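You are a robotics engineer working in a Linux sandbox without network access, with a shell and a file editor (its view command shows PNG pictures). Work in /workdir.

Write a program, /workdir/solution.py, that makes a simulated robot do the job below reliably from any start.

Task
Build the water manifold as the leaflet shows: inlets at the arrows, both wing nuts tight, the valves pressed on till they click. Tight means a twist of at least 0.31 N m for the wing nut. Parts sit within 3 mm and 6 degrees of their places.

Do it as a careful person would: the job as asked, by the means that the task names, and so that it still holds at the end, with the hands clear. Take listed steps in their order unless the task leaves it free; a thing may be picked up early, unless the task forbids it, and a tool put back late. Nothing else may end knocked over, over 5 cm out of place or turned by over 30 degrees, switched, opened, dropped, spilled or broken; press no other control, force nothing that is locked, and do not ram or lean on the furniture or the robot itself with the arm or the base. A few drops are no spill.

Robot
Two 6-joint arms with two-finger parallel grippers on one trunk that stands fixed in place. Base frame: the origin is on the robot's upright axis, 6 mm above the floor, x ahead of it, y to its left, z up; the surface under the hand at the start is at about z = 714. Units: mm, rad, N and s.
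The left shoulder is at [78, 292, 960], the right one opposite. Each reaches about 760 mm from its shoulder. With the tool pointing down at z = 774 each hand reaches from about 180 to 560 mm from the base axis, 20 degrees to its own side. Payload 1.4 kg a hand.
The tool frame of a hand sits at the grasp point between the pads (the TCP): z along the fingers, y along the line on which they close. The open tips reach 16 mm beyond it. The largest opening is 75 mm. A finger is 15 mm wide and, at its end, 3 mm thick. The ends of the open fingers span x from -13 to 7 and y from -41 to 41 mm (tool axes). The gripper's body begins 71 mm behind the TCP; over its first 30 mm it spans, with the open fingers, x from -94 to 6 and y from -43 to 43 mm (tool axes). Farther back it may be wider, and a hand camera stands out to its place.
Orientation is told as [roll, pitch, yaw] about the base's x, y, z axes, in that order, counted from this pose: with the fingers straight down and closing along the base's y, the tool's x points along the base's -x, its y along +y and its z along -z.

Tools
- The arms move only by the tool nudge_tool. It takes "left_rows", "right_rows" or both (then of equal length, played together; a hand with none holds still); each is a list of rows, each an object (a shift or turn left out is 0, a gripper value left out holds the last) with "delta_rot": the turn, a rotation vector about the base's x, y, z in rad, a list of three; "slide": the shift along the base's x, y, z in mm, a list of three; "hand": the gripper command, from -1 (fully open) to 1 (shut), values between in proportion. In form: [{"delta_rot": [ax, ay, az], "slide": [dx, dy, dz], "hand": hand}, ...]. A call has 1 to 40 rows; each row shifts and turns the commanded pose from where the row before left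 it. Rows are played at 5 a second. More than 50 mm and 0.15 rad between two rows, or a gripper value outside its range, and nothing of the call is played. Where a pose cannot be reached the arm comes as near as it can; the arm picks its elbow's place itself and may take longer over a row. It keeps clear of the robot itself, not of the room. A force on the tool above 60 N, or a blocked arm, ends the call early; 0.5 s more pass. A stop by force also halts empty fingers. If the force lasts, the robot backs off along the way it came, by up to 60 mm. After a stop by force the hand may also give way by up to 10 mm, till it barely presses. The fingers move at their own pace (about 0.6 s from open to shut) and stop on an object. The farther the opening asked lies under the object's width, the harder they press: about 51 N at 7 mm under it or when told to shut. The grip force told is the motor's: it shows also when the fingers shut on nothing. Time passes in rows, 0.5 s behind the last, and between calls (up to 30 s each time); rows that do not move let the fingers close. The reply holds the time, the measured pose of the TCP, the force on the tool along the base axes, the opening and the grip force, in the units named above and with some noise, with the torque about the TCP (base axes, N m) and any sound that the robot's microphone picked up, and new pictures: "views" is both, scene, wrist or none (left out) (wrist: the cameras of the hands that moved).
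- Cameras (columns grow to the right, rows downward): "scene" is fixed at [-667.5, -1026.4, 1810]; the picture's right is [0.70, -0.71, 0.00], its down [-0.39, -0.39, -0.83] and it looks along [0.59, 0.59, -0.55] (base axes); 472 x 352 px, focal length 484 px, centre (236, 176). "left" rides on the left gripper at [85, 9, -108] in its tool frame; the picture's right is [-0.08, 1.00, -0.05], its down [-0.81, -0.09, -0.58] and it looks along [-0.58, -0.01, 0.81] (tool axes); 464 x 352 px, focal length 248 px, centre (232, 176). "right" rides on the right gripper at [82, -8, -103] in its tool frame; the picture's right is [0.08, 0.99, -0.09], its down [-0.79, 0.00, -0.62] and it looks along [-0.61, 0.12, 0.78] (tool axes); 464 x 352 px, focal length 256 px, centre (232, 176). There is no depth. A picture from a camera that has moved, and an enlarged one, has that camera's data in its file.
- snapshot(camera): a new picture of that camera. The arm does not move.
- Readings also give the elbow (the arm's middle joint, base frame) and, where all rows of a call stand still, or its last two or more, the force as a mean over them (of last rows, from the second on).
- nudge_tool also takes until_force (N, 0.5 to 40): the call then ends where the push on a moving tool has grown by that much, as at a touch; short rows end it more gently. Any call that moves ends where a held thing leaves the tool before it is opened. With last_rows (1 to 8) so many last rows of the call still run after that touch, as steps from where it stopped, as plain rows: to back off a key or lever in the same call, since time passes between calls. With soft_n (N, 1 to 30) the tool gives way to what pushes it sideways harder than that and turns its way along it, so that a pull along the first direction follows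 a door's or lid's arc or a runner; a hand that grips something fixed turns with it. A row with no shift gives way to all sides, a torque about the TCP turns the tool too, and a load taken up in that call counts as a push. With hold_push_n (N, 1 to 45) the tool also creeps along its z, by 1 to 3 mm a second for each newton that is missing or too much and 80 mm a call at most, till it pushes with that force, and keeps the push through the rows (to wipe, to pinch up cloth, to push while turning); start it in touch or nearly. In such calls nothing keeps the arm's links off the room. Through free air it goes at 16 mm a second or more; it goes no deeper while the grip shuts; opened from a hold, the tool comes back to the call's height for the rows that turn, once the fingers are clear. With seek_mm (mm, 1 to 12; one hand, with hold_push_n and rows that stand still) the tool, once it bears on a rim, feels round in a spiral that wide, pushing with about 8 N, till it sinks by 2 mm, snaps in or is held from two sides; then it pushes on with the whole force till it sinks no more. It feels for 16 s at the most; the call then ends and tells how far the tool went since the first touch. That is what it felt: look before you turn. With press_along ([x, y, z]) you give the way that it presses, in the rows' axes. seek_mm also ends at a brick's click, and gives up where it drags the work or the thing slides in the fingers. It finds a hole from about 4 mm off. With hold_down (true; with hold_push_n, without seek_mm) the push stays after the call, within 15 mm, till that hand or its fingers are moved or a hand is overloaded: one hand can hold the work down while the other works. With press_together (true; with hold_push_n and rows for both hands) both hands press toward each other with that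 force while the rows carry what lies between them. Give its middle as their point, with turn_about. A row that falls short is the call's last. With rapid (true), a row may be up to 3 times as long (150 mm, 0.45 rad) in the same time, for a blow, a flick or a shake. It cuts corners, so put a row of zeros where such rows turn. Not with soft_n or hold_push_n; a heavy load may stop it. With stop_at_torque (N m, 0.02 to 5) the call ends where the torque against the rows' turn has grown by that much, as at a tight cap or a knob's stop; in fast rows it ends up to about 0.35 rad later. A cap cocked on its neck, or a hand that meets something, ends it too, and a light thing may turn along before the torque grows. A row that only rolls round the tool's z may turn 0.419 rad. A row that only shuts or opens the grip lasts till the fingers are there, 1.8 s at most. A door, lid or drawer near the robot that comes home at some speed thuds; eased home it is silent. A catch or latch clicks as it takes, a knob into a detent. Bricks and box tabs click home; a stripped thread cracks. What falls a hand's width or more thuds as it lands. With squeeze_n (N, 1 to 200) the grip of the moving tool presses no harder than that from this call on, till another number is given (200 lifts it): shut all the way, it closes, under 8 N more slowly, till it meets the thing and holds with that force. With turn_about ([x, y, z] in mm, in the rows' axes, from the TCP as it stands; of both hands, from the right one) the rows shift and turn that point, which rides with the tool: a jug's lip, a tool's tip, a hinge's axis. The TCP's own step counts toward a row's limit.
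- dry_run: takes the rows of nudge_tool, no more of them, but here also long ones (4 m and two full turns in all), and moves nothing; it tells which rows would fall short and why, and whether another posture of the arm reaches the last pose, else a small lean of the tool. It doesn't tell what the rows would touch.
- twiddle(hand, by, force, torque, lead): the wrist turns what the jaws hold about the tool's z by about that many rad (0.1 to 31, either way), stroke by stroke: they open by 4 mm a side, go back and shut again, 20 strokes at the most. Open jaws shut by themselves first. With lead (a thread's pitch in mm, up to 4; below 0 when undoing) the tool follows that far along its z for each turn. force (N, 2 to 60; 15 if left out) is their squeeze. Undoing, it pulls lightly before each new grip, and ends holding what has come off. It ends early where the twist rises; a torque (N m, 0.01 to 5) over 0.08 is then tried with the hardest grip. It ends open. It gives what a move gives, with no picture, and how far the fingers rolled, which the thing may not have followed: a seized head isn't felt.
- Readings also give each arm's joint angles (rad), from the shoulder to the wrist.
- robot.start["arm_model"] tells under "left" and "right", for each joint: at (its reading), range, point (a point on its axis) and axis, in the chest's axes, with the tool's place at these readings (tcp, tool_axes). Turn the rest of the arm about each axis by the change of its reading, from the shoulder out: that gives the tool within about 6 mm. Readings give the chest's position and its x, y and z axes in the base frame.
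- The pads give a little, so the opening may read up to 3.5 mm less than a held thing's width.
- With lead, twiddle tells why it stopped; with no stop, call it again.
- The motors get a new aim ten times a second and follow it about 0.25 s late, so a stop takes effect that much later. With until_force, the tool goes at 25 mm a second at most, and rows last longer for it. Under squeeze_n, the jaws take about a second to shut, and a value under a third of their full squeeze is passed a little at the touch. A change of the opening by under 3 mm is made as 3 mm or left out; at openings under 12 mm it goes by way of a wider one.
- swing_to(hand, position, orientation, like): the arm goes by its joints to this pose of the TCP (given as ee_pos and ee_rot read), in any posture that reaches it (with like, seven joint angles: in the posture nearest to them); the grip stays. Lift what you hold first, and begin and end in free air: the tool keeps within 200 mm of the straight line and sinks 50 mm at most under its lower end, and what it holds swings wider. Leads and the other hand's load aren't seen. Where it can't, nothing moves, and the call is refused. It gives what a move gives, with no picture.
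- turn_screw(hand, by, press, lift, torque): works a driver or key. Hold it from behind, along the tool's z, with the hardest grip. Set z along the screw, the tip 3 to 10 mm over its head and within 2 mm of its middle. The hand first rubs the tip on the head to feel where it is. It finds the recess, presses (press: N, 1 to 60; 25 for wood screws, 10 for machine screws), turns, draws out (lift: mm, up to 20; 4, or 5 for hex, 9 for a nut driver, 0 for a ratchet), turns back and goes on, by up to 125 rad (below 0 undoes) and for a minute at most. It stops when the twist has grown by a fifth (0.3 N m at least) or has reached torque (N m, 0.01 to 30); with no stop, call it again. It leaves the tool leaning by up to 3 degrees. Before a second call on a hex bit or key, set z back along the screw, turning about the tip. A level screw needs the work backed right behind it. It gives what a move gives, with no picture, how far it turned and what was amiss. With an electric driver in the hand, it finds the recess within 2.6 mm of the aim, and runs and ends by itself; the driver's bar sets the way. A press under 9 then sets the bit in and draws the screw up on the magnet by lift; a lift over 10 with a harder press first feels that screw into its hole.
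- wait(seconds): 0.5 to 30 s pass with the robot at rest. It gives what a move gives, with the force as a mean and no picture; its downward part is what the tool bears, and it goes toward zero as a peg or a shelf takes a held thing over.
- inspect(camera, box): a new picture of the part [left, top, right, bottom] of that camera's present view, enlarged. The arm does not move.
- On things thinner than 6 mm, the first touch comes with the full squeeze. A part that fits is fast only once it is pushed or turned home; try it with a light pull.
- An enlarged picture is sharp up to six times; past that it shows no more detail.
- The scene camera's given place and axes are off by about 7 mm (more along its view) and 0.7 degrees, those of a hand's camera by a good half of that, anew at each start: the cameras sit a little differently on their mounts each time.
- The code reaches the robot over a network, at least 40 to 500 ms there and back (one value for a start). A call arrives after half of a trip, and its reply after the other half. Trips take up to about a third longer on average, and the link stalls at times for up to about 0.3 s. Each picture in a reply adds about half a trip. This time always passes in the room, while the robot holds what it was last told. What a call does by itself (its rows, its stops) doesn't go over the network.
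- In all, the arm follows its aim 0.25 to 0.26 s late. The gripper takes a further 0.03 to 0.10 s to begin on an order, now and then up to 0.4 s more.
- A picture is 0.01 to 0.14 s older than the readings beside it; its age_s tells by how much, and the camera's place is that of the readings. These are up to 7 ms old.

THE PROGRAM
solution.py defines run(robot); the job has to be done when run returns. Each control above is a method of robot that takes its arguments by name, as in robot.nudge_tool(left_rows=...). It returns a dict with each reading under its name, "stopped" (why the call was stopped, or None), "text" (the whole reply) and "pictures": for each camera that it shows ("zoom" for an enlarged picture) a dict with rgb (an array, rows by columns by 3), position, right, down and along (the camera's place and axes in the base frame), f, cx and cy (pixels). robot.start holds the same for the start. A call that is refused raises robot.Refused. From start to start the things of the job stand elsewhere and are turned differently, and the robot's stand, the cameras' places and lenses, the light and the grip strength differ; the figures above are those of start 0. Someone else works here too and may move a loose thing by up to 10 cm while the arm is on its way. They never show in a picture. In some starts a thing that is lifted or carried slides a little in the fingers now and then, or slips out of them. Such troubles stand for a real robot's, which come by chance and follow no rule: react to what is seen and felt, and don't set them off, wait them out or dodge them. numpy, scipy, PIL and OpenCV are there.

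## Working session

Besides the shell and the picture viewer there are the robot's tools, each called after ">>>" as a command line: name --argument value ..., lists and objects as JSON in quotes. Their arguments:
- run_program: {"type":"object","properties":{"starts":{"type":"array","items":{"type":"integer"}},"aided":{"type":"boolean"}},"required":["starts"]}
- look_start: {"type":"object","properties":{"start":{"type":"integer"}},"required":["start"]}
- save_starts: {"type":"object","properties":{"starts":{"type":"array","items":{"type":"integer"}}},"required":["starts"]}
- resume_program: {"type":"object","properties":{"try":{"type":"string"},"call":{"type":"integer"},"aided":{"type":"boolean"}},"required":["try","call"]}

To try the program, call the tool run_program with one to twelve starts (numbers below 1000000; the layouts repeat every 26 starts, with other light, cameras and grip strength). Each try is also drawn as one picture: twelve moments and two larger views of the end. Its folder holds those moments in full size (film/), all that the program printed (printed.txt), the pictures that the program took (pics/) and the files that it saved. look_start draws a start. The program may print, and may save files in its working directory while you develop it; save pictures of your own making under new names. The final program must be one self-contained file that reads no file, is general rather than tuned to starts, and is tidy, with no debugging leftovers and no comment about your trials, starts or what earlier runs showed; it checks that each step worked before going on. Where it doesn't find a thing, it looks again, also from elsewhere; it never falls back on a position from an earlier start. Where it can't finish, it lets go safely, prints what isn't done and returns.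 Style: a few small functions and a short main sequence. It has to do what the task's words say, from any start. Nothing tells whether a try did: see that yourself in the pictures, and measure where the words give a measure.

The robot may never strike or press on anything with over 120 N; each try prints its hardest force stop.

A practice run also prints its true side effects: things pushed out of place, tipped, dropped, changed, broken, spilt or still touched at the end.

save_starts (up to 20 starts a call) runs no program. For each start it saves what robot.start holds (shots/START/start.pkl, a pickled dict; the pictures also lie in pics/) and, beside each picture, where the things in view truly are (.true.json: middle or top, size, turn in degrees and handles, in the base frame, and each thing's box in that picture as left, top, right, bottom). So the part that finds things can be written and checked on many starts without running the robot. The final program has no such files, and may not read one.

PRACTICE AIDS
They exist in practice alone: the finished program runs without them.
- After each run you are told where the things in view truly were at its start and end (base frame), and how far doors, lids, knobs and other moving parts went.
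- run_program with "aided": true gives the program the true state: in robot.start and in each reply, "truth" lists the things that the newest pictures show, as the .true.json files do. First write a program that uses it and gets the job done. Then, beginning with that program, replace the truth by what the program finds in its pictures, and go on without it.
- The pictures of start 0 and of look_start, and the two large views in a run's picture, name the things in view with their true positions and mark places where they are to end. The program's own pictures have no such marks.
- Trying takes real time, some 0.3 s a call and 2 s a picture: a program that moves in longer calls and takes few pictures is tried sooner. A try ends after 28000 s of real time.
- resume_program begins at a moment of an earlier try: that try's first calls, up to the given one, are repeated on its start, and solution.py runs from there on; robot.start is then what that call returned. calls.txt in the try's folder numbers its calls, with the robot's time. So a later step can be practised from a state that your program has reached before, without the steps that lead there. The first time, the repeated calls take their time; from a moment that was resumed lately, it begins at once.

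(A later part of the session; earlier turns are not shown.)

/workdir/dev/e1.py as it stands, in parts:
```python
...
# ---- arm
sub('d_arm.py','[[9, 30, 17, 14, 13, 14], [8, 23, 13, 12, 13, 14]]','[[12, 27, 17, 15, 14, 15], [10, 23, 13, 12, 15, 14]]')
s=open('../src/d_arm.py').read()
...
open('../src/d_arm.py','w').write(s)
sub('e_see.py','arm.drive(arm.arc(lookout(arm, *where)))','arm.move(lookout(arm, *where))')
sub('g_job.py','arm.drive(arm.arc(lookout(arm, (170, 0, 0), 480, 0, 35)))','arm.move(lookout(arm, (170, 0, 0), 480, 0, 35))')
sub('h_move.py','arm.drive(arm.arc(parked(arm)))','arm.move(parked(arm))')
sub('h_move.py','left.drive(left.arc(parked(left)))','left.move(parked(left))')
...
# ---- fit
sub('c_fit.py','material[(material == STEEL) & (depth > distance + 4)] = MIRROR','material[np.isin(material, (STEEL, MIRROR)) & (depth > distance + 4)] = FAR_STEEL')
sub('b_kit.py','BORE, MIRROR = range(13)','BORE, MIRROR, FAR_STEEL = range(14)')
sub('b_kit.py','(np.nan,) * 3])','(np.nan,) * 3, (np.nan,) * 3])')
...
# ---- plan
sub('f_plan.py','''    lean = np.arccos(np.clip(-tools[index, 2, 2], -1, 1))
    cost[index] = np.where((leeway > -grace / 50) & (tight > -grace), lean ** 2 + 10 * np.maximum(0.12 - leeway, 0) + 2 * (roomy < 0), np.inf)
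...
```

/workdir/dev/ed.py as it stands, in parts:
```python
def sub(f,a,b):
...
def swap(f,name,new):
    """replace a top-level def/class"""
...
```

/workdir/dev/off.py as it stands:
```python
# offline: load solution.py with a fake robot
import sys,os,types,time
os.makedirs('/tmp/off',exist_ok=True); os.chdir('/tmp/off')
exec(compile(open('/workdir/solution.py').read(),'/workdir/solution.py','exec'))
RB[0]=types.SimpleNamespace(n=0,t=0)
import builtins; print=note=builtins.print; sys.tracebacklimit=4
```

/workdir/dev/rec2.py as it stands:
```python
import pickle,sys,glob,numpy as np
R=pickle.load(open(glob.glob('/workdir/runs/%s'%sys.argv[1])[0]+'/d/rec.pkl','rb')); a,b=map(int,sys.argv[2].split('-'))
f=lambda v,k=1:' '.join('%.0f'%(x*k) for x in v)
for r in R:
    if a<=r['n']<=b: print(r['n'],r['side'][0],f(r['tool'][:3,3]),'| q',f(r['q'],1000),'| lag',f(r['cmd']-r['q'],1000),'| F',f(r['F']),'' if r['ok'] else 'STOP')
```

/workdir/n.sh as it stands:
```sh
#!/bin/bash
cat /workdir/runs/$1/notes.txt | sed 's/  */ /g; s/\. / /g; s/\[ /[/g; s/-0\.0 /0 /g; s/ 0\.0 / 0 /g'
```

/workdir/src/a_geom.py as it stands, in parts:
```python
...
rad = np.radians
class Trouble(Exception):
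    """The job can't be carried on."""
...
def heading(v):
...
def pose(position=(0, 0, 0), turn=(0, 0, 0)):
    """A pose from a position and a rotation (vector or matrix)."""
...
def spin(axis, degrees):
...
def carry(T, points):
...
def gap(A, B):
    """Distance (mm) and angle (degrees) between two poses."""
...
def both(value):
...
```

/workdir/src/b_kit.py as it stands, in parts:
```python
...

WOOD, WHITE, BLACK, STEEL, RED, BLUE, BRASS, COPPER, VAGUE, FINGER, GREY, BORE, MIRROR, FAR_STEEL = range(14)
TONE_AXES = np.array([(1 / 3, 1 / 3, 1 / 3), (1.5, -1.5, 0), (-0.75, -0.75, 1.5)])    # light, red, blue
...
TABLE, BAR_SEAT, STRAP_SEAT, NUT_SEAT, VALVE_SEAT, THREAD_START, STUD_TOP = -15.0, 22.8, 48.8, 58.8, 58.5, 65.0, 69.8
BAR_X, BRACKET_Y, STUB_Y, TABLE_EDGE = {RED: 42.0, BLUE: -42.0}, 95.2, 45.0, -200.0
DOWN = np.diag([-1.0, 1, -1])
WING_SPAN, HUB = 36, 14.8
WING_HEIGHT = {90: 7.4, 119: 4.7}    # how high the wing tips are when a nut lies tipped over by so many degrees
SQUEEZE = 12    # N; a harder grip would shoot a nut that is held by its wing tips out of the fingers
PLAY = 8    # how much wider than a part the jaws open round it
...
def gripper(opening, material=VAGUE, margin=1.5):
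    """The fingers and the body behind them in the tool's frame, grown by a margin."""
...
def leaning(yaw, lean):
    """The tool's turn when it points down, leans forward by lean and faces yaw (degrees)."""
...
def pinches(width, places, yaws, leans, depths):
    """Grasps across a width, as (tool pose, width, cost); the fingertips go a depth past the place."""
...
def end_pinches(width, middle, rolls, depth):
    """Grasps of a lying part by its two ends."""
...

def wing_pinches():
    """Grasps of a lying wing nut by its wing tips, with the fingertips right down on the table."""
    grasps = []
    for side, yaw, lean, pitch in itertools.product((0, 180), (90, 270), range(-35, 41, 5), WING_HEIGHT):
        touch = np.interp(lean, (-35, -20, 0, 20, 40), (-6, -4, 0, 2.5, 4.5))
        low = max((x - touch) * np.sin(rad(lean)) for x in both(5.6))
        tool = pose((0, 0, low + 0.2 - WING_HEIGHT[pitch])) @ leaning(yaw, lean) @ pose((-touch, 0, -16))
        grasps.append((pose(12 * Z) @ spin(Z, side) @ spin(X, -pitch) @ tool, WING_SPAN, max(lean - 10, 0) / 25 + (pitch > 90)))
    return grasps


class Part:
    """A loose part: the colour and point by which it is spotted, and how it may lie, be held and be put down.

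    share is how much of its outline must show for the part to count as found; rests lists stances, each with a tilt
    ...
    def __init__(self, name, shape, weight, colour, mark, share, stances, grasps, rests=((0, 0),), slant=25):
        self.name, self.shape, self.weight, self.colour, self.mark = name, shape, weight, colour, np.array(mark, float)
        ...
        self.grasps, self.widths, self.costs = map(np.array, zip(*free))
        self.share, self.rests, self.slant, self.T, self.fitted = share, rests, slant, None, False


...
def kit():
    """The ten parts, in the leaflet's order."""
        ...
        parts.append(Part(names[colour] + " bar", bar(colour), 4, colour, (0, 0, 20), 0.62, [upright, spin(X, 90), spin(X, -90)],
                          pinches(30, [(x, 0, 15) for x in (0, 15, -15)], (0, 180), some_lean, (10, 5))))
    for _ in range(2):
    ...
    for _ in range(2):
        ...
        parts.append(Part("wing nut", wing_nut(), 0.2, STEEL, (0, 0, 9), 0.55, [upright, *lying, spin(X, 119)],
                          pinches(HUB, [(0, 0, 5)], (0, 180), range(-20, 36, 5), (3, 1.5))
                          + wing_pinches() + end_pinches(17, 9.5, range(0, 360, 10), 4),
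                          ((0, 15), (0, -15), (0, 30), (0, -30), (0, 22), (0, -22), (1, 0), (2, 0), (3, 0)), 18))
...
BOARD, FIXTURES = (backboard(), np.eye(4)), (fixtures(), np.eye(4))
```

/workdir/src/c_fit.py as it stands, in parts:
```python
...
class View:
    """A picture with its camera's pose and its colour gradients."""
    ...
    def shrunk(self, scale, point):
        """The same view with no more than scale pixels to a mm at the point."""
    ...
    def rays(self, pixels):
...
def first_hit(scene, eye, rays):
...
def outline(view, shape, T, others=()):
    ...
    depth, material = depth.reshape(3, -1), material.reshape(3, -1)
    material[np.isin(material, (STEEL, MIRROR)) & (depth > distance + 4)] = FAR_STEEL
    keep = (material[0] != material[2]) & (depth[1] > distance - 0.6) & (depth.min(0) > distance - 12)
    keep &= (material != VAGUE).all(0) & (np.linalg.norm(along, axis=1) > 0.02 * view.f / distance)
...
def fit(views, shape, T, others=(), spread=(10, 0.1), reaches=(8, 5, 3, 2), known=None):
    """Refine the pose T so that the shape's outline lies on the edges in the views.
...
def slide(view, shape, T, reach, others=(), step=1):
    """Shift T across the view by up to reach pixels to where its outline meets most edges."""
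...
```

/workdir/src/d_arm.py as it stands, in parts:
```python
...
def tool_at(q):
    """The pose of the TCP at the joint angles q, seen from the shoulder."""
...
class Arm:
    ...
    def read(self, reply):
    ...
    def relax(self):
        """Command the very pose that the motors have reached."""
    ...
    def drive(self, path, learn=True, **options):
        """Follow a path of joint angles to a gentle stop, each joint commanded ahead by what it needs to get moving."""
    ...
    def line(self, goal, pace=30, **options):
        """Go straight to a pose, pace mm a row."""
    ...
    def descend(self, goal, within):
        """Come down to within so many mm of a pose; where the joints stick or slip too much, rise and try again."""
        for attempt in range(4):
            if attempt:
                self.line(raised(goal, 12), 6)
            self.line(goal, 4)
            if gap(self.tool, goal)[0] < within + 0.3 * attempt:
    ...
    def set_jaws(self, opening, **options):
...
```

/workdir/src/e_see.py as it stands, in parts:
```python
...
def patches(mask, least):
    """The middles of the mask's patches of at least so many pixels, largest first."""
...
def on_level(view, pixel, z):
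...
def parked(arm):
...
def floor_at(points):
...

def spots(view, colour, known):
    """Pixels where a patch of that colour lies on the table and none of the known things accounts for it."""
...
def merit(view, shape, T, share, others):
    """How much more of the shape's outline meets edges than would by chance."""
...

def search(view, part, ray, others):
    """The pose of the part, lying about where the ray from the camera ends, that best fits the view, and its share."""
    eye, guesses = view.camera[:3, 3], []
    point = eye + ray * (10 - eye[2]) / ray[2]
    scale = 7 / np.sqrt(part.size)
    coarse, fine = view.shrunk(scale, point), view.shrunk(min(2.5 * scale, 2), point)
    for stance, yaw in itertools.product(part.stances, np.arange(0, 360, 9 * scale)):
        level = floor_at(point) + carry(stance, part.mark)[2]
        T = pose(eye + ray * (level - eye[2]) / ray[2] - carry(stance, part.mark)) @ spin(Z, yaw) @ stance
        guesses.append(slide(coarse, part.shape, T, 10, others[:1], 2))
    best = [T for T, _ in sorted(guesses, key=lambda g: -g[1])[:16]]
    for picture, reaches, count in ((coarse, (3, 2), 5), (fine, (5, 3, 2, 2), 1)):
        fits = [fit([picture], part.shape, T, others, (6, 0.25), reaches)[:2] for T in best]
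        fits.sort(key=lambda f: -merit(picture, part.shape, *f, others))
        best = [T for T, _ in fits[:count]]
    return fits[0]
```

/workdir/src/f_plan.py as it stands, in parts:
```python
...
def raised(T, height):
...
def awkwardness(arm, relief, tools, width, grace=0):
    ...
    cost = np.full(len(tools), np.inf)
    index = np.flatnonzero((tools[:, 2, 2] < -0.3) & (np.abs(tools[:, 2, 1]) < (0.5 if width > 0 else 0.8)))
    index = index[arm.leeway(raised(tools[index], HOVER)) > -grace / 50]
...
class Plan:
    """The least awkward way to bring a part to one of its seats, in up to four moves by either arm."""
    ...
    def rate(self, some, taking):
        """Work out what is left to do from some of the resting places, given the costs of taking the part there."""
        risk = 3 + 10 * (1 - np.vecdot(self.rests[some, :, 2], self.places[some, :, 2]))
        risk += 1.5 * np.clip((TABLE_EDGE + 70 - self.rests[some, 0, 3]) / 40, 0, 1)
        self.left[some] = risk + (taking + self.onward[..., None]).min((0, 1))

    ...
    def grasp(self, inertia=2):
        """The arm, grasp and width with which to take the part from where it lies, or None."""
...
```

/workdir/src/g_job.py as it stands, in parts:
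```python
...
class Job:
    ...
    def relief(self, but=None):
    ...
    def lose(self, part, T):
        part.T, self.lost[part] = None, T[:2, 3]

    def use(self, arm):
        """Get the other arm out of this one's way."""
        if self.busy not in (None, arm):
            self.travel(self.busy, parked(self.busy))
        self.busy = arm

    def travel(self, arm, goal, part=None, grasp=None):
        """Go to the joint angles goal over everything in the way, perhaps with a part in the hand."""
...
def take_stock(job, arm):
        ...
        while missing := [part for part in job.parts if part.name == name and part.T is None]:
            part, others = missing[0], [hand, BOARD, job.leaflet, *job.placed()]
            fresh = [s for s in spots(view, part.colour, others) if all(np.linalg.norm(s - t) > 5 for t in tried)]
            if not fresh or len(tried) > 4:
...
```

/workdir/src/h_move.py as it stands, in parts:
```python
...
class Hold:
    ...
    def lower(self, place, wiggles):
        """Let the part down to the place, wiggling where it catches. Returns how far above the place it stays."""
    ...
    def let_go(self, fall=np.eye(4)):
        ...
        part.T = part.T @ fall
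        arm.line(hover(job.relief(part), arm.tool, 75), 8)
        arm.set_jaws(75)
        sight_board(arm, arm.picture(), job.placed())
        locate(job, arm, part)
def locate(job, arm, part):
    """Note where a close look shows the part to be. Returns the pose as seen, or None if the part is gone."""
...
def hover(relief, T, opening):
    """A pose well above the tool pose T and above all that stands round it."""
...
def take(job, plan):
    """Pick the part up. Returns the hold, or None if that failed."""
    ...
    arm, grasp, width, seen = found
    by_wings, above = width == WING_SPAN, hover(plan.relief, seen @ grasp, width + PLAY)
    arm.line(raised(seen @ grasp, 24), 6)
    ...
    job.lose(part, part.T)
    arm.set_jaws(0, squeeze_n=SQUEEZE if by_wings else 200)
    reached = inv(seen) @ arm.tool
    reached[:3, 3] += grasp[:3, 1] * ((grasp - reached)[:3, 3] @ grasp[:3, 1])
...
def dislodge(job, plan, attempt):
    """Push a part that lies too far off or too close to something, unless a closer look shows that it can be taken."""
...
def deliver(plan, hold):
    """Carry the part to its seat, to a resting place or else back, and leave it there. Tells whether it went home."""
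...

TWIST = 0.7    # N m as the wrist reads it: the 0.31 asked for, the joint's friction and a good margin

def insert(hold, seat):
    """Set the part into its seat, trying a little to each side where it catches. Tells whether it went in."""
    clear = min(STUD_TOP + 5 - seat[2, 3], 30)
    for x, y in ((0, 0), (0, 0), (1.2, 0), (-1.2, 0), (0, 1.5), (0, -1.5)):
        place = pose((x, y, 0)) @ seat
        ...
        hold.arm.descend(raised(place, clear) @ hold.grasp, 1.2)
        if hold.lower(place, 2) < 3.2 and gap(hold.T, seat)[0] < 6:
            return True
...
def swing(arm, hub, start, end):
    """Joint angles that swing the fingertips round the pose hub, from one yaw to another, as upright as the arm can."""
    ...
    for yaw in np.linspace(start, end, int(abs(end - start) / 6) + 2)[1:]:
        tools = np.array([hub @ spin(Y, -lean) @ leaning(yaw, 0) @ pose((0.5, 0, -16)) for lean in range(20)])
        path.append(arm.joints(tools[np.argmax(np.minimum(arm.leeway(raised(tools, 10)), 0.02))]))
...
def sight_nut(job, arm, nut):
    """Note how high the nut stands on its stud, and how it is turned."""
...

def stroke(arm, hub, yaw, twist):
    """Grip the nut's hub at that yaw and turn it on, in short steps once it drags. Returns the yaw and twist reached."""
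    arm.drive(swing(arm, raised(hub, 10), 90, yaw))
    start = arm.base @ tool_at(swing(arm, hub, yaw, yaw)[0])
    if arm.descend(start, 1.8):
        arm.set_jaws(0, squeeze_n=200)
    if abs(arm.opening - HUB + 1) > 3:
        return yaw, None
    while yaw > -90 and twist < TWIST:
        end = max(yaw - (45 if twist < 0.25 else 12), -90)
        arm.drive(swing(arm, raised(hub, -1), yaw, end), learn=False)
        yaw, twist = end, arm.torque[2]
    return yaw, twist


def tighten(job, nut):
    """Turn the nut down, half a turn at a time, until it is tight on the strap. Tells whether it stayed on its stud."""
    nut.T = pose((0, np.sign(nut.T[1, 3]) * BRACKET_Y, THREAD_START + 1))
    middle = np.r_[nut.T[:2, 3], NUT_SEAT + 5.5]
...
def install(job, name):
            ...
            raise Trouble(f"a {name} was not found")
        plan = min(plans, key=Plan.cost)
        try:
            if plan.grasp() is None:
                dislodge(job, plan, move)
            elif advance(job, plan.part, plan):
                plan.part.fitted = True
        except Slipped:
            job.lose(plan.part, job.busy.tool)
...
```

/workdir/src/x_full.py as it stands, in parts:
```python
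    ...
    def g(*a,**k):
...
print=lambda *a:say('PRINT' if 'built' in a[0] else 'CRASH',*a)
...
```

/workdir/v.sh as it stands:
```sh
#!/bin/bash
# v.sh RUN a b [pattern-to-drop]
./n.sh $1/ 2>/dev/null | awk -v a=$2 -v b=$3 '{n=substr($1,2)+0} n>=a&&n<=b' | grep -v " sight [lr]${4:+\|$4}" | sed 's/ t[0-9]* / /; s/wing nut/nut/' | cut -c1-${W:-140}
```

```bash
cd /workdir && export W=125; D="sight failed\|wiggle\|plan\|dest"; grep stroke runs/041_start7/notes.txt | cut -d' ' -f1,4- | tr '\n' ';'; echo; echo S17;  grep "stroke\|lower" runs/041_start17/notes.txt | tail -9 | cut -d' ' -f1,3- | cut -c1-60 | tr '\n' ';'; echo; echo S3;  ./v.sh 041_start3 690 850 "$D\|refit" | tail -20 | cut -c1-60 | tr '\n' ';'; echo; echo S11; ./v.sh 041_start11 480 545 "$D\|descend" | tail -12; python3 mp.py 041_start1:541 041_start7:336,404 041_start17:669,674,697 041_start3:833,851
```

```text
#348 52>-90 0.07 13.7 z 66.0;#361 92>-90 0.08 13.7 z 65.6;#376 90>-90 0.07 13.7 z 64.8;#391 91>-90 0.07 13.7 z 64.4;#403 86>-90 0.11 13.4 z 64.1;#412 93>48 0.71 13.7 z 63.4;
S17
#514 stroke 98>-90 0.06 13.2 z 61.7;#529 stroke 97>-90 0.11 13.2 z 61.3;#542 stroke 97>-90 0.14 13.2 z 60.7;#556 stroke 98>-40 0.73 13.2 z 60.2;#632 lower [0.8 1.1 5.4 -0.2 0.2 -0.0] [-4.6 -1.1  6.4];#662 lower [0.3 0.0 -1.0 -0.0 -0.3 0.1] [0.3 0.4 1.5];#680 stroke -7>-7 None 51.8 z 65.5;#692 stroke -5>-5 None 51.8 z 65.4;#704 stroke -4>-4 None 51.8 z 67.0;
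S3
#701 stroke 91>-90 0.08 13.9 z 65.4;#720 stroke 91>-90 0.03 13.9 z 65.2;#733 stroke 91>-90 0.1 13.6 z 64.7;#748 stroke 91>-90 0.05 13.9 z 64.0;#763 stroke 92>-90 0.02 13.9 z 63.6;#776 stroke 92>-90 0.06 13.3 z 63.1;#791 stroke 93>-90 0.07 13.6 z 62.5;#804 stroke 93>-90 0.1 13.6 z 61.9;#817 stroke 92>-90 0.06 13.0 z 61.6;#830 stroke 94>-90 0.04 13.3 z 61.1;#845 TEXT stopped in row 6 (right hand): the held thing left;
S11
#529 refit nut None d None 0.00
#531 search nut [38.1 474.6 -6.2 87.0 -19.3 -64.2] 0.47 vis 0.92
#532 search nut [90.4 399.7 -12.7 85.6 -12.7 105.1] 0.35 vis 0.23
#533 search nut [-195.4 479.8 -0.8 121.5 -0.5 -80.8] 0.68 vis 0.15
#533 take nut None
#537 search nut [164.0 503.3 0.1 78.5 13.0 120.3] 0.38 vis 1.00
#538 search nut [100.8 403.8 2.6 116.1 -3.9 25.7] 0.22 vis 0.93
#539 search nut [147.4 417.2 -12.3 121.3 -6.3 23.9] 0.37 vis 0.98
#542 search nut [72.0 558.9 -2.6 99.5 -10.7 -42.9] 0.28 vis 0.92
#543 search nut [95.7 392.8 -14.5 76.1 9.1 54.0] 0.30 vis 0.66
#544 search nut [243.4 297.3 -13.0 76.9 -0.4 2.2] 0.51 vis 0.55
#545 search nut [149.4 402.0 -11.7 119.8 1.4 86.9] 0.36 vis 0.54
```

View /workdir/pics/m.png

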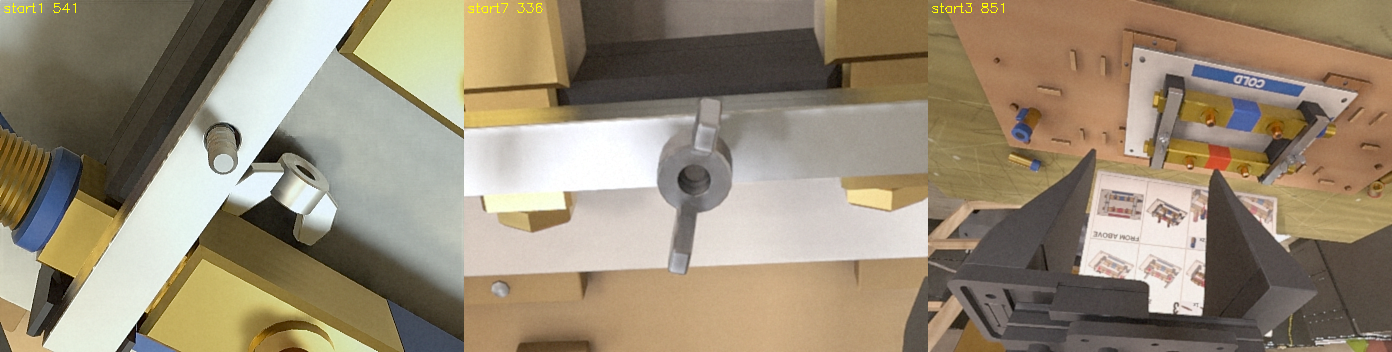

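```bash
cd /workdir && export W=150; python3 dev/rec.py 041_start7 407-413 2>&1 | tail -6; python3 dev/rec2.py 041_start7 411-413 2>&1 | tail -2; echo S17; python3 dev/rec2.py 041_start17 676-680 2>&1| tail -3;  ./v.sh 041_start17 675 681 | head -1; echo S3; python3 dev/rec.py 041_start3 837-846 2>&1 | tail -9; echo S11; ./v.sh 041_start11 470 529 "sight failed\|search" | head -12
```

```text
409 r 1.0 -95.9 92.0 -0.1 0.0 104.3 j7 -1.63 F -4 -2 0 Mz -0.05 
410 r 0.5 -96.2 80.3 -0.1 0.0 104.1 j7 -1.62 F 7 2 -1 Mz 0.07 
411 r 0.3 -96.3 78.4 -0.1 0.0 104.0 j7 -1.62 F 2 -0 0 Mz 0.05  200
412 r -2.6 -96.4 79.1 -6.1 -2.0 64.9 j7 -0.94 F 3 2 -1 Mz 0.71 
411 r 0 -96 78 | q 365 1201 632 1326 13 -1619 | lag 7 -28 -6 4 -1 13 | F 2 -0 0 
412 r -3 -96 79 | q 353 1205 622 1228 -33 -941 | lag -21 -37 17 -26 25 102 | F 3 2 -1 
S17
678 l -83 129 67 | q -484 1343 363 1526 6 146 | lag -2 54 -60 21 -0 1 | F -3 1 1 
679 l -82 129 83 | q -486 1294 392 1523 7 146 | lag 1 6 -87 47 -1 0 | F 4 -2 -1 
680 l -81 129 73 | q -484 1303 419 1495 8 145 | lag -1 74 -113 51 -2 1 | F -4 2 0 
#680 descend failed [-4.0 2.0 4.1 0.1 0.2 0.1]
S3
837 r -2.7 -96.6 81.3 -7.3 0.1 115.0 j7 -1.55 F -8 -5 1 Mz 0.04 
838 r -1.1 -95.9 82.6 -7.5 0.0 115.0 j7 -1.55 F -5 -3 0 Mz 0.00  200
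839 r -3.1 -97.0 82.4 -10.5 -9.5 71.9 j7 -0.81 F 8 4 2 Mz 0.13 
840 r -3.9 -97.5 80.8 -1.3 -16.9 26.9 j7 -0.09 F -0 0 2 Mz 0.26 
841 r -3.3 -97.4 82.2 2.0 -17.4 14.9 j7 0.10 F 7 6 1 Mz 0.31 
842 r -2.6 -97.3 83.7 5.1 -16.0 2.9 j7 0.29 F 5 4 2 Mz 0.36 
843 r -2.9 -97.6 82.6 7.7 -14.0 -9.0 j7 0.47 F 7 3 3 Mz 0.39 
844 r -3.1 -97.3 82.9 9.4 -11.4 -20.3 j7 0.66 F 7 4 2 Mz 0.50 
S11
#470 FITTED nut
#470 plan nut [-33.0 366.8 -7.7 87.5 18.6 -152.2] inf
#470 PUSH nut [-33.0 366.8 -7.7 87.5 18.6 -152.2] [-11.6 371.5 4.1 175.0 8.6 179.6] [-46.0 382.5 4.1 175.0 8.6 179.6]
#473 refit nut [-32.1 366.5 -9.7 90.5 18.6 -151.9] d [0.9 -0.3 -2.0 -2.5 -1.3 -0.7] 0.65
#483 plan nut [-46.6 369.9 -12.8 91.0 14.5 -131.7] inf
#483 PUSH nut [-46.6 369.9 -12.8 91.0 14.5 -131.7] [-32.3 376.9 2.7 -180.0 0 -165.0] [-64.7 379.6 2.7 -180.0 0 -165.0]
#485 refit nut [-47.3 371.6 -9.1 90.3 15.6 -130.9] d [-0.7 1.7 3.7 1.3 -0.2 1.0] 0.54
#485 plan nut [-47.3 371.6 -7.7 90.3 15.6 -130.9] 13.39
#488 refit nut [-48.4 371.5 -7.2 90.1 10.3 -130.8] d [-1.0 -0.1 0.5 -3.9 3.6 0.1] 0.75
#496 descend failed [0.6 0.2 9.7 -0.2 0.4 0.0]
#499 take nut None
#503 plan nut [-44.2 376.3 -7.7 86.7 -14.2 -125.1] 11.42
```

```bash
cd /workdir && export W=130; ./v.sh 041_start11 504 529 "sight failed\|search\|plan" | head -6; python3 dev/rec.py 041_start11 508-523 2>&1 | tail -7; grep -h "insert True" -B3 runs/0{39,41}_*/notes.txt >/dev/null; python3 - <<'E'
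import glob,re,collections
H=collections.defaultdict(list)
for f in glob.glob('/workdir/runs/039_*/notes.txt')+glob.glob('/workdir/runs/041_*/notes.txt'):
    for l in open(f):
        m=re.search(r"take (?:\w+ )?(\w+) \('",l)
        if m: p=m.group(1)
        m=re.search(r'insert True \[\S+ \S+ (\S+)',l)
        if m: H[p].append(float(m.group(1)))
for p,h in H.items(): print(p,len(h),sorted(h)[:3],sorted(h)[-8:])
E
python3 mp.py 041_start11:488,504-525
```

```text
#506 refit nut [-43.3 378.4 -8.4 88.5 -16.1 -125.0] d [0.8 2.1 -0.7 -2.5 -0.3 0.5] 0.79
#510 take nut ('left', '[4.4 10.2 9.8 91.6 0 -16.2]', 17.0, 14.3, '[-53.5 382.2 46.8 180.0 -0.1 -125.5]')
#512 refit nut [-46.4 379.7 35.7 89.8 -15.4 -126.3] d [-1.4 1.9 0.2 -0.1 -1.7 -0.8] 0.74
#512 dest [47.0 407.5 -7.7 90.0 0 -140.0] 1884 7.5
#515 refit nut [51.0 408.1 39.9 88.3 0.9 -140.9] d [-0.1 -0.1 -0.5 1.6 1.1 -1.0] 0.72
#515 dest [47.0 407.5 -7.7 90.0 0 -140.0] 1884 7.5
513 l 42.4 410.4 50.4 -0.6 -15.9 41.1 j7 -0.34 F -3 -0 1 Mz 0.02 
516 l 36.9 409.1 9.0 -2.0 -14.6 42.2 j7 -0.35 F 0 -1 2 Mz -0.05 
517 l 37.2 409.3 4.3 -2.6 -14.7 42.4 j7 -0.35 F -1 -1 3 Mz 0.00 
518 l 37.1 409.3 4.2 -2.6 -14.7 42.5 j7 -0.35 F -5 -2 4 Mz -0.05 
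520 l 43.7 403.1 5.6 -4.4 -14.8 42.4 j7 -0.36 F 0 -2 2 Mz 0.02 
521 l 42.7 401.5 46.3 -4.3 -14.3 42.3 j7 -0.36 F -0 -0 -2 Mz 0.03 
522 l 43.6 401.5 47.7 -4.4 -14.3 42.3 j7 -0.36 F 0 -1 -3 Mz 0.03 
bar 46 [-2.7, -1.5, -1.0] [1.7, 2.0, 2.2, 2.3, 2.6, 3.1, 3.2, 3.2]
strap 42 [-1.5, -0.8, -0.3] [1.4, 1.4, 1.5, 1.5, 1.9, 2.0, 2.2, 3.1]
nut 38 [-2.1, -1.2, -1.0] [1.4, 1.4, 1.4, 1.5, 1.5, 1.6, 2.1, 3.0]
valve 53 [-0.2, -0.1, 0.1] [1.3, 1.4, 1.4, 1.4, 1.4, 1.5, 1.5, 1.7]
```

View /workdir/pics/m.png

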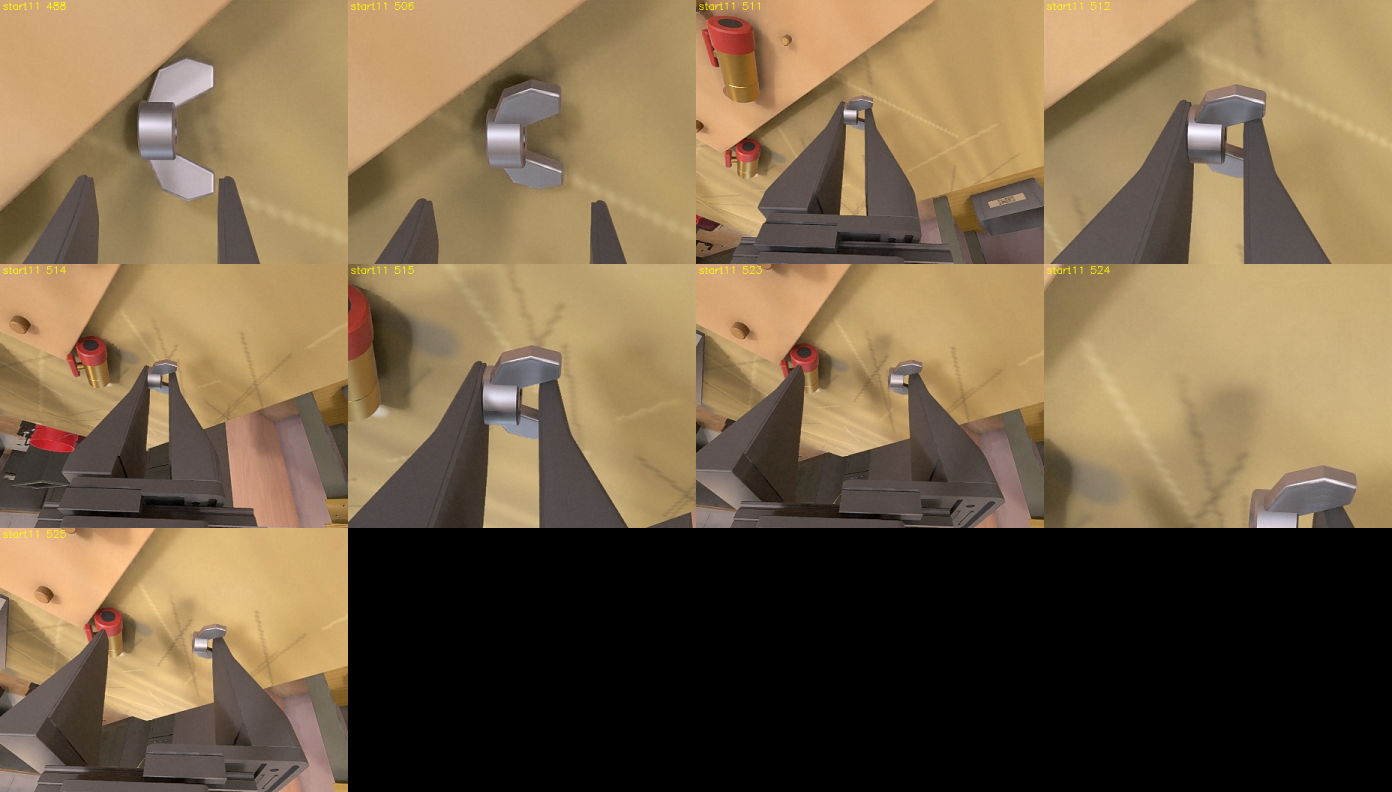

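```bash
cd /workdir && cp -r src old/src_041 && cd dev && python3 - <<'E' 2>&1 | tail -5
from ed import *
# --- re-sync
sub('g_job.py','''        """Get the other arm out of this one's way."""
        if self.busy not in (None, arm):
            self.travel(self.busy, parked(self.busy))
        self.busy = arm
''','''        """Get the other arm out of this one's way, and start this one afresh from where it stands."""
        if self.busy not in (None, arm):
            self.travel(self.busy, parked(self.busy))
            arm.relax()
        self.busy = arm
''')
sub('d_arm.py','''            if attempt:
                self.line(raised(goal, 12), 6)
''','''            if attempt == 2:
                self.relax()
            if attempt:
                self.line(raised(goal, 12), 6)
''')
# --- nut grasps
sub('b_kit.py',"WING_SPAN, HUB = 36, 14.8","WING_SPAN, WING_WIDTH, HUB, BAR_WIDTH = 36, 10, 14.8, 30")
swap('b_kit.py','wing_pinches','''
def wing_pinches():
    """Grasps of a lying wing nut by both wing tips or else across one wing, with the fingertips down on the table."""
    grasps = []
    for side, yaw, lean, pitch in itertools.product((0, 180), (90, 270), range(-35, 41, 5), WING_HEIGHT):
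        touch = np.interp(lean, (-35, -20, 0, 20, 40), (-6, -4, 0, 2.5, 4.5))
        low = max((x - touch) * np.sin(rad(lean)) for x in both(5.6))
        tool = pose((0, 0, low + 0.2 - WING_HEIGHT[pitch])) @ leaning(yaw, lean) @ pose((-touch, 0, -16))
        lying, cost = pose(12 * Z) @ spin(Z, side) @ spin(X, -pitch), max(lean - 10, 0) / 25 + (pitch > 90)
        grasps.append((lying @ tool, WING_SPAN, cost))
        if lean in (0, 15, 30):
            grasps += [(lying @ pose((s * 13.2, -3, 0)) @ spin(Z, s * 25) @ tool, WING_WIDTH, cost + 2) for s in both(1)]
    return grasps
''')
sub('b_kit.py','''(3, 1.5))
                          + wing_pinches() + end_pinches(17, 9.5, range(0, 360, 10), 4),''','''(3, 1.5)) + wing_pinches(),''')
sub('b_kit.py','''pinches(30, [(x, 0, 15) for x in (0, 15, -15)], (0, 180), some_lean, (10, 5))))''',
 '''pinches(BAR_WIDTH, [(x, 0, 15) for x in (0, 15, -15)], (0, 180), some_lean, (10, 5))
                          + end_pinches(BAR_WIDTH, 15, [side + lean for side in (0, 180) for lean in range(-40, 41, 10)], 2),
                          ((0, 0), (0, 0), (0, 35), (0, -35))))''')
sub('f_plan.py',"(0.5 if width > 0 else 0.8)","(0.87 if width in (BAR_WIDTH, -PLAY) else 0.5)")
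sub('f_plan.py','''        risk = 3 + 10 * (1 - np.vecdot(self.rests[some, :, 2], self.places[some, :, 2]))
        risk += 1.5 * np.clip((TABLE_EDGE + 70 - self.rests[some, 0, 3]) / 40, 0, 1)
''','''        rests = self.rests[some]
        tipping = 1 - np.vecdot(rests[:, :, 2], self.places[some, :, 2])
        brink = np.clip((TABLE_EDGE + 70 - rests[:, 0, 3]) / 40, 0, 1)
        way = np.linalg.norm((rests[:, None] - self.places[:self.seats]) * (self.part.size, 0, 0, 1), axis=(2, 3)).min(1)
        risk = 2.5 + 10 * tipping + 1.5 * brink + way / 300
''')
# --- seeing
sub('c_fit.py','''    material[np.isin(material, (STEEL, MIRROR)) & (depth > distance + 4)] = FAR_STEEL
''','''    shiny = np.isin(material, (STEEL, MIRROR)) | (material == BRASS).all(0)
    material[shiny & (depth > distance + 4)] = FAR_METAL
''')
sub('b_kit.py','MIRROR, FAR_STEEL =','MIRROR, FAR_METAL =')
sub('b_kit.py',"self.share, self.rests, self.slant, self.T, self.fitted = share, rests, slant, None, False","self.share, self.rests, self.slant = share, rests, slant\n        self.T, self.fitted, self.astray = None, False, False")
swap('e_see.py','spots','''
def spots(view, part, known):
    """Pixels where a patch of the part's colour lies and none of the known things accounts for it.

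    Only a part that has gone astray near the backboard is looked for on it, too.
    """
    middle = np.array([-100, 110, 150])
    usual = (cv2.medianBlur(np.clip(view.tones * 60 + middle, 0, 255).astype(np.uint8), 51) - middle) / 60
    contrast, blue = view.tones - usual, view.tones[..., 2] > 0.3
    mask = {RED: contrast[..., 1] > 0.55, BLUE: blue, STEEL: (contrast[..., 2] > 0.17) & ~blue}[part.colour]

    def upon(grounds, mask):
        pixels, left = np.argwhere(mask)[:, ::-1], np.zeros(mask.shape, np.uint8)
        free = (np.abs(on_level(view, pixels, 0)[:, :2] - (60, 0)) < (275, 570)).all(1)
        for shift in ((0, 0), (3, 0), (-3, 0), (0, 3), (0, -3)):
            free &= np.isin(first_hit(known, view.camera[:3, 3], view.rays(pixels + shift))[1], grounds)
        left[tuple(pixels[free, ::-1].T)] = 1
        return left

    if not part.astray:
        return patches(upon(WOOD, mask), 20)
    if part.colour != STEEL:
        return patches(upon((WOOD, WHITE, BLACK, BRASS, STEEL, MIRROR), mask), 20)
    edges = upon(WHITE, np.hypot(*view.slopes)[..., 0] > 0.06)
    return patches(upon(WOOD, mask) | cv2.morphologyEx(edges, cv2.MORPH_CLOSE, np.ones((9, 9))), 20)
''')
swap('e_see.py','search','''
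def search(view, part, ray, others):
    """The pose of the part, lying about where the ray from the camera ends, that best fits the view, and its share."""
    eye, guesses = view.camera[:3, 3], []
    point = eye + ray * (10 - eye[2]) / ray[2]
    floors, reach = ((16, 50), 24) if part.astray and near_board(point, 25) else ([floor_at(point)], 10)
    scale = 7 / np.sqrt(part.size)
    coarse, fine = view.shrunk(scale, point), view.shrunk(min(2.5 * scale, 2), point)
    for floor, stance, yaw in itertools.product(floors, part.stances, np.arange(0, 360, 9 * scale)):
        mark = carry(stance, part.mark)
        T = pose(eye + ray * (floor + mark[2] - eye[2]) / ray[2] - mark) @ spin(Z, yaw) @ stance
        guesses.append(slide(coarse, part.shape, T, reach, others[:1], 2))
    best = [T for T, _ in sorted(guesses, key=lambda g: -g[1])[:16 * len(floors)]]
    for picture, reaches, count in ((coarse, (3, 2), 5), (fine, (5, 3, 2, 2), 1)):
        fits = [fit([picture], part.shape, T, others, (6, 0.25), reaches)[:2] for T in best]
        fits.sort(key=lambda f: -merit(picture, part.shape, *f, others))
        best = [T for T, _ in fits[:count]]
    return fits[0]
''')
sub('e_see.py','''def spots(''','''def near_board(point, margin):
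    return (np.abs(point[:2]) - margin < (90, 150)).all()


def spots(''')
sub('g_job.py',"spots(view, part.colour, others)","spots(view, part, others)")
sub('g_job.py',"        part.T, self.lost[part] = None, T[:2, 3]\n","        part.T, part.astray, self.lost[part] = None, near_board(T[:3, 3], 55), T[:2, 3]\n")
sub('g_job.py',"part, others = missing[0], [","part, others = max(missing, key=lambda part: part.astray), [")
# --- moving
sub('h_move.py',"""        arm.line(hover(job.relief(part), arm.tool, 75), 8)
        arm.set_jaws(75)
        sight""","""        if abs(arm.tool[2, 1]) > 0.2:
            arm.line(arm.tool @ pose(-25 * Z), 4)
        arm.line(hover(job.relief(part), arm.tool, 75), 8)
        arm.set_jaws(75)
        sight""")
sub('h_move.py',"by_wings, above = width == WING_SPAN, hover","by_wings, above = width in (WING_SPAN, WING_WIDTH), hover")
sub('h_move.py',"""    arm.set_jaws(0, squeeze_n=SQUEEZE if by_wings else 200)
    reached""","""    if gap(arm.tool, seen @ grasp)[0] < 7:
        arm.set_jaws(0, squeeze_n=SQUEEZE if by_wings else 200)
    reached""")
sub('h_move.py',"""    clear = min(STUD_TOP + 5 - seat[2, 3], 30)
""","""    clear, short = min(STUD_TOP + 5 - seat[2, 3], 30), 2 if hold.part.name == "wing nut" else 3.2
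""")
sub('h_move.py',"hold.lower(place, 2) < 3.2","hold.lower(place, 2) < short")
sub('h_move.py',"TWIST = 0.7 ","TWIST = 0.6 ")
sub('h_move.py',"for lean in range(20)]","for lean in range(36)]")
swap('h_move.py','stroke','''
def stroke(arm, hub, yaw, twist):
    """Grip the nut's hub at that yaw and turn it on, in short steps once it drags.

    Returns the yaw and the twist reached; the twist is None if the fingers found no hold.
    """
    arm.drive(swing(arm, raised(hub, 10), 90, yaw))
    if arm.descend(arm.base @ tool_at(swing(arm, hub, yaw, yaw)[0]), 2):
        arm.set_jaws(0, squeeze_n=200)
    with contextlib.suppress(Slipped):
        while abs(arm.opening - HUB) < 4:
            start, yaw = yaw, max(yaw - (45 if twist < 0.25 else 12), -90)
            arm.drive(swing(arm, raised(hub, -1), start, yaw), learn=False)
            twist = arm.torque[2]
            if yaw == -90 or twist >= TWIST:
                return yaw, twist
    return yaw, None
''')
swap('h_move.py','tighten','''
def on_stud(part):
    return part.name == "wing nut" and gap(part.T, pose((0, np.sign(part.T[1, 3]) * BRACKET_Y, THREAD_START - 2)))[0] < 8


def tighten(job, nut):
    """Turn the nut down, half a turn at a time, until it is on the strap and twice in a row bears the twist."""
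    nut.T = pose((0, np.sign(nut.T[1, 3]) * BRACKET_Y, nut.T[2, 3]))
    middle = np.r_[nut.T[:2, 3], NUT_SEAT + 5.5]
    arm = min(job.arms, key=lambda arm: np.linalg.norm(arm.base[:3, 3] - middle))
    hub, twists, misses = pose(middle) @ spin(Z, heading(middle - arm.base[:3, 3])), [0], 0
    job.travel(arm, swing(arm, raised(hub, 30), 90, 90)[0])
    arm.set_jaws(52)
    for _ in range(30):
        sight_nut(job, arm, nut)
        hub[2, 3] = max(middle[2], nut.T[2, 3] + 1)
        yaw, twist = stroke(arm, hub, (heading(nut.T[:3, 0] @ hub[:3, :3]) + 60) % 180 - 72, twists[-1])
        twists, misses = (twists, misses + 1) if twist is None else ([*twists, twist], 0)
        arm.relax()
        arm.set_jaws(52)
        tight = min(twists[-2:]) >= TWIST and nut.T[2, 3] < NUT_SEAT + 4
        if tight or misses == 3 or min(twists[-5:]) >= TWIST:
            break
        arm.drive(swing(arm, raised(hub, 10), yaw, 90))
    arm.line(raised(arm.tool, 30), 8)
    if misses == 3:
        locate(job, arm, nut)
    elif not tight:
        raise Trouble("a wing nut does not screw down")
    return tight
''')
swap('h_move.py','advance','''
def advance(job, part, plan, attempt):
    """Make one move of the plan. Tells whether the part is now fitted and seen to sit in its place."""
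    if on_stud(part):
        return tighten(job, part)
    if plan.grasp() is None:
        dislodge(job, plan, attempt)
        return False
    hold = take(job, plan)
    if hold is None or not deliver(plan, hold) or part.T is None:
        return False
    if part.name == "wing nut":
        return on_stud(part) and tighten(job, part)
    return any(gap(part.T, T)[0] < 4.5 and gap(part.T, T)[1] < 10 for T in plan.places[:plan.seats])
''')
sub('h_move.py',"""            if plan.grasp() is None:
                dislodge(job, plan, move)
            elif advance(job, plan.part, plan):
                plan.part.fitted = True
""","""            plan.part.fitted = advance(job, plan.part, plan, move)
""")
sub('h_move.py',"plan = min(plans, key=Plan.cost)","plan = min(plans, key=lambda plan: 0 if on_stud(plan.part) else plan.cost())")
E
cd .. && ./mk.sh x_dbg.py x_full.py && cat > dev/an37.py <<'E'
exec(open('/workdir/dev/off.py').read())
import glob,re
K={p.name:p for p in kit()}
def load(f):
    d=pickle.load(open(f,'rb')); v=View(d,d['camera']); return d,v,K[d['part']],[(gripper(d['opening']),d['tool']),BOARD,*[(K[n].shape,T) for n,T in d['placed']]]
def cases(runs,what):
    for r in runs:
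      for dd in sorted(glob.glob('/workdir/runs/%s*'%r)):
        for l in open(dd+'/notes.txt'):
            m=re.match(r'#(\d+) \S+ refit .*%s \[.*\] d \[(.*)\]'%what,l)
            if m: yield dd,int(m.group(1)),np.array(m.group(2).split(),float)
if __name__=='__main__':
  print([(w,int((K['wing nut'].widths==w).sum())) for w in set(K['wing nut'].widths.tolist())],len(K['red bar'].grasps))
  for dd,n,d in cases(['041'],'valve'):
    if np.linalg.norm(d[3:])>9: print(dd[-2:],n,int(np.linalg.norm(d[3:])),end='; ')
E
python3 dev/an37.py 2>&1 | tail -5
```

```text
[(10.0, 16), (36.0, 128), (14.8, 48)] 233
18 791 25; 18 974 16; 18 990 179; 18 1022 28; 18 1047 165; 18 1074 135; 18 1103 134; 18 1176 9; 18 1228 14; 18 1247 14; 18 1260 178; 19 838 164; 19 841 88; 19 853 74; 19 856 10; 19 858 9; 19 928 9; 19 934 79; 19 946 77; 22 805 179; 22 815 177; 25 763 44; 25 775 45; 25 787 178; 25 790 179; 25 793 179; 25 796 89; 25 808 88; 25 844 59; t9 996 50; 
```

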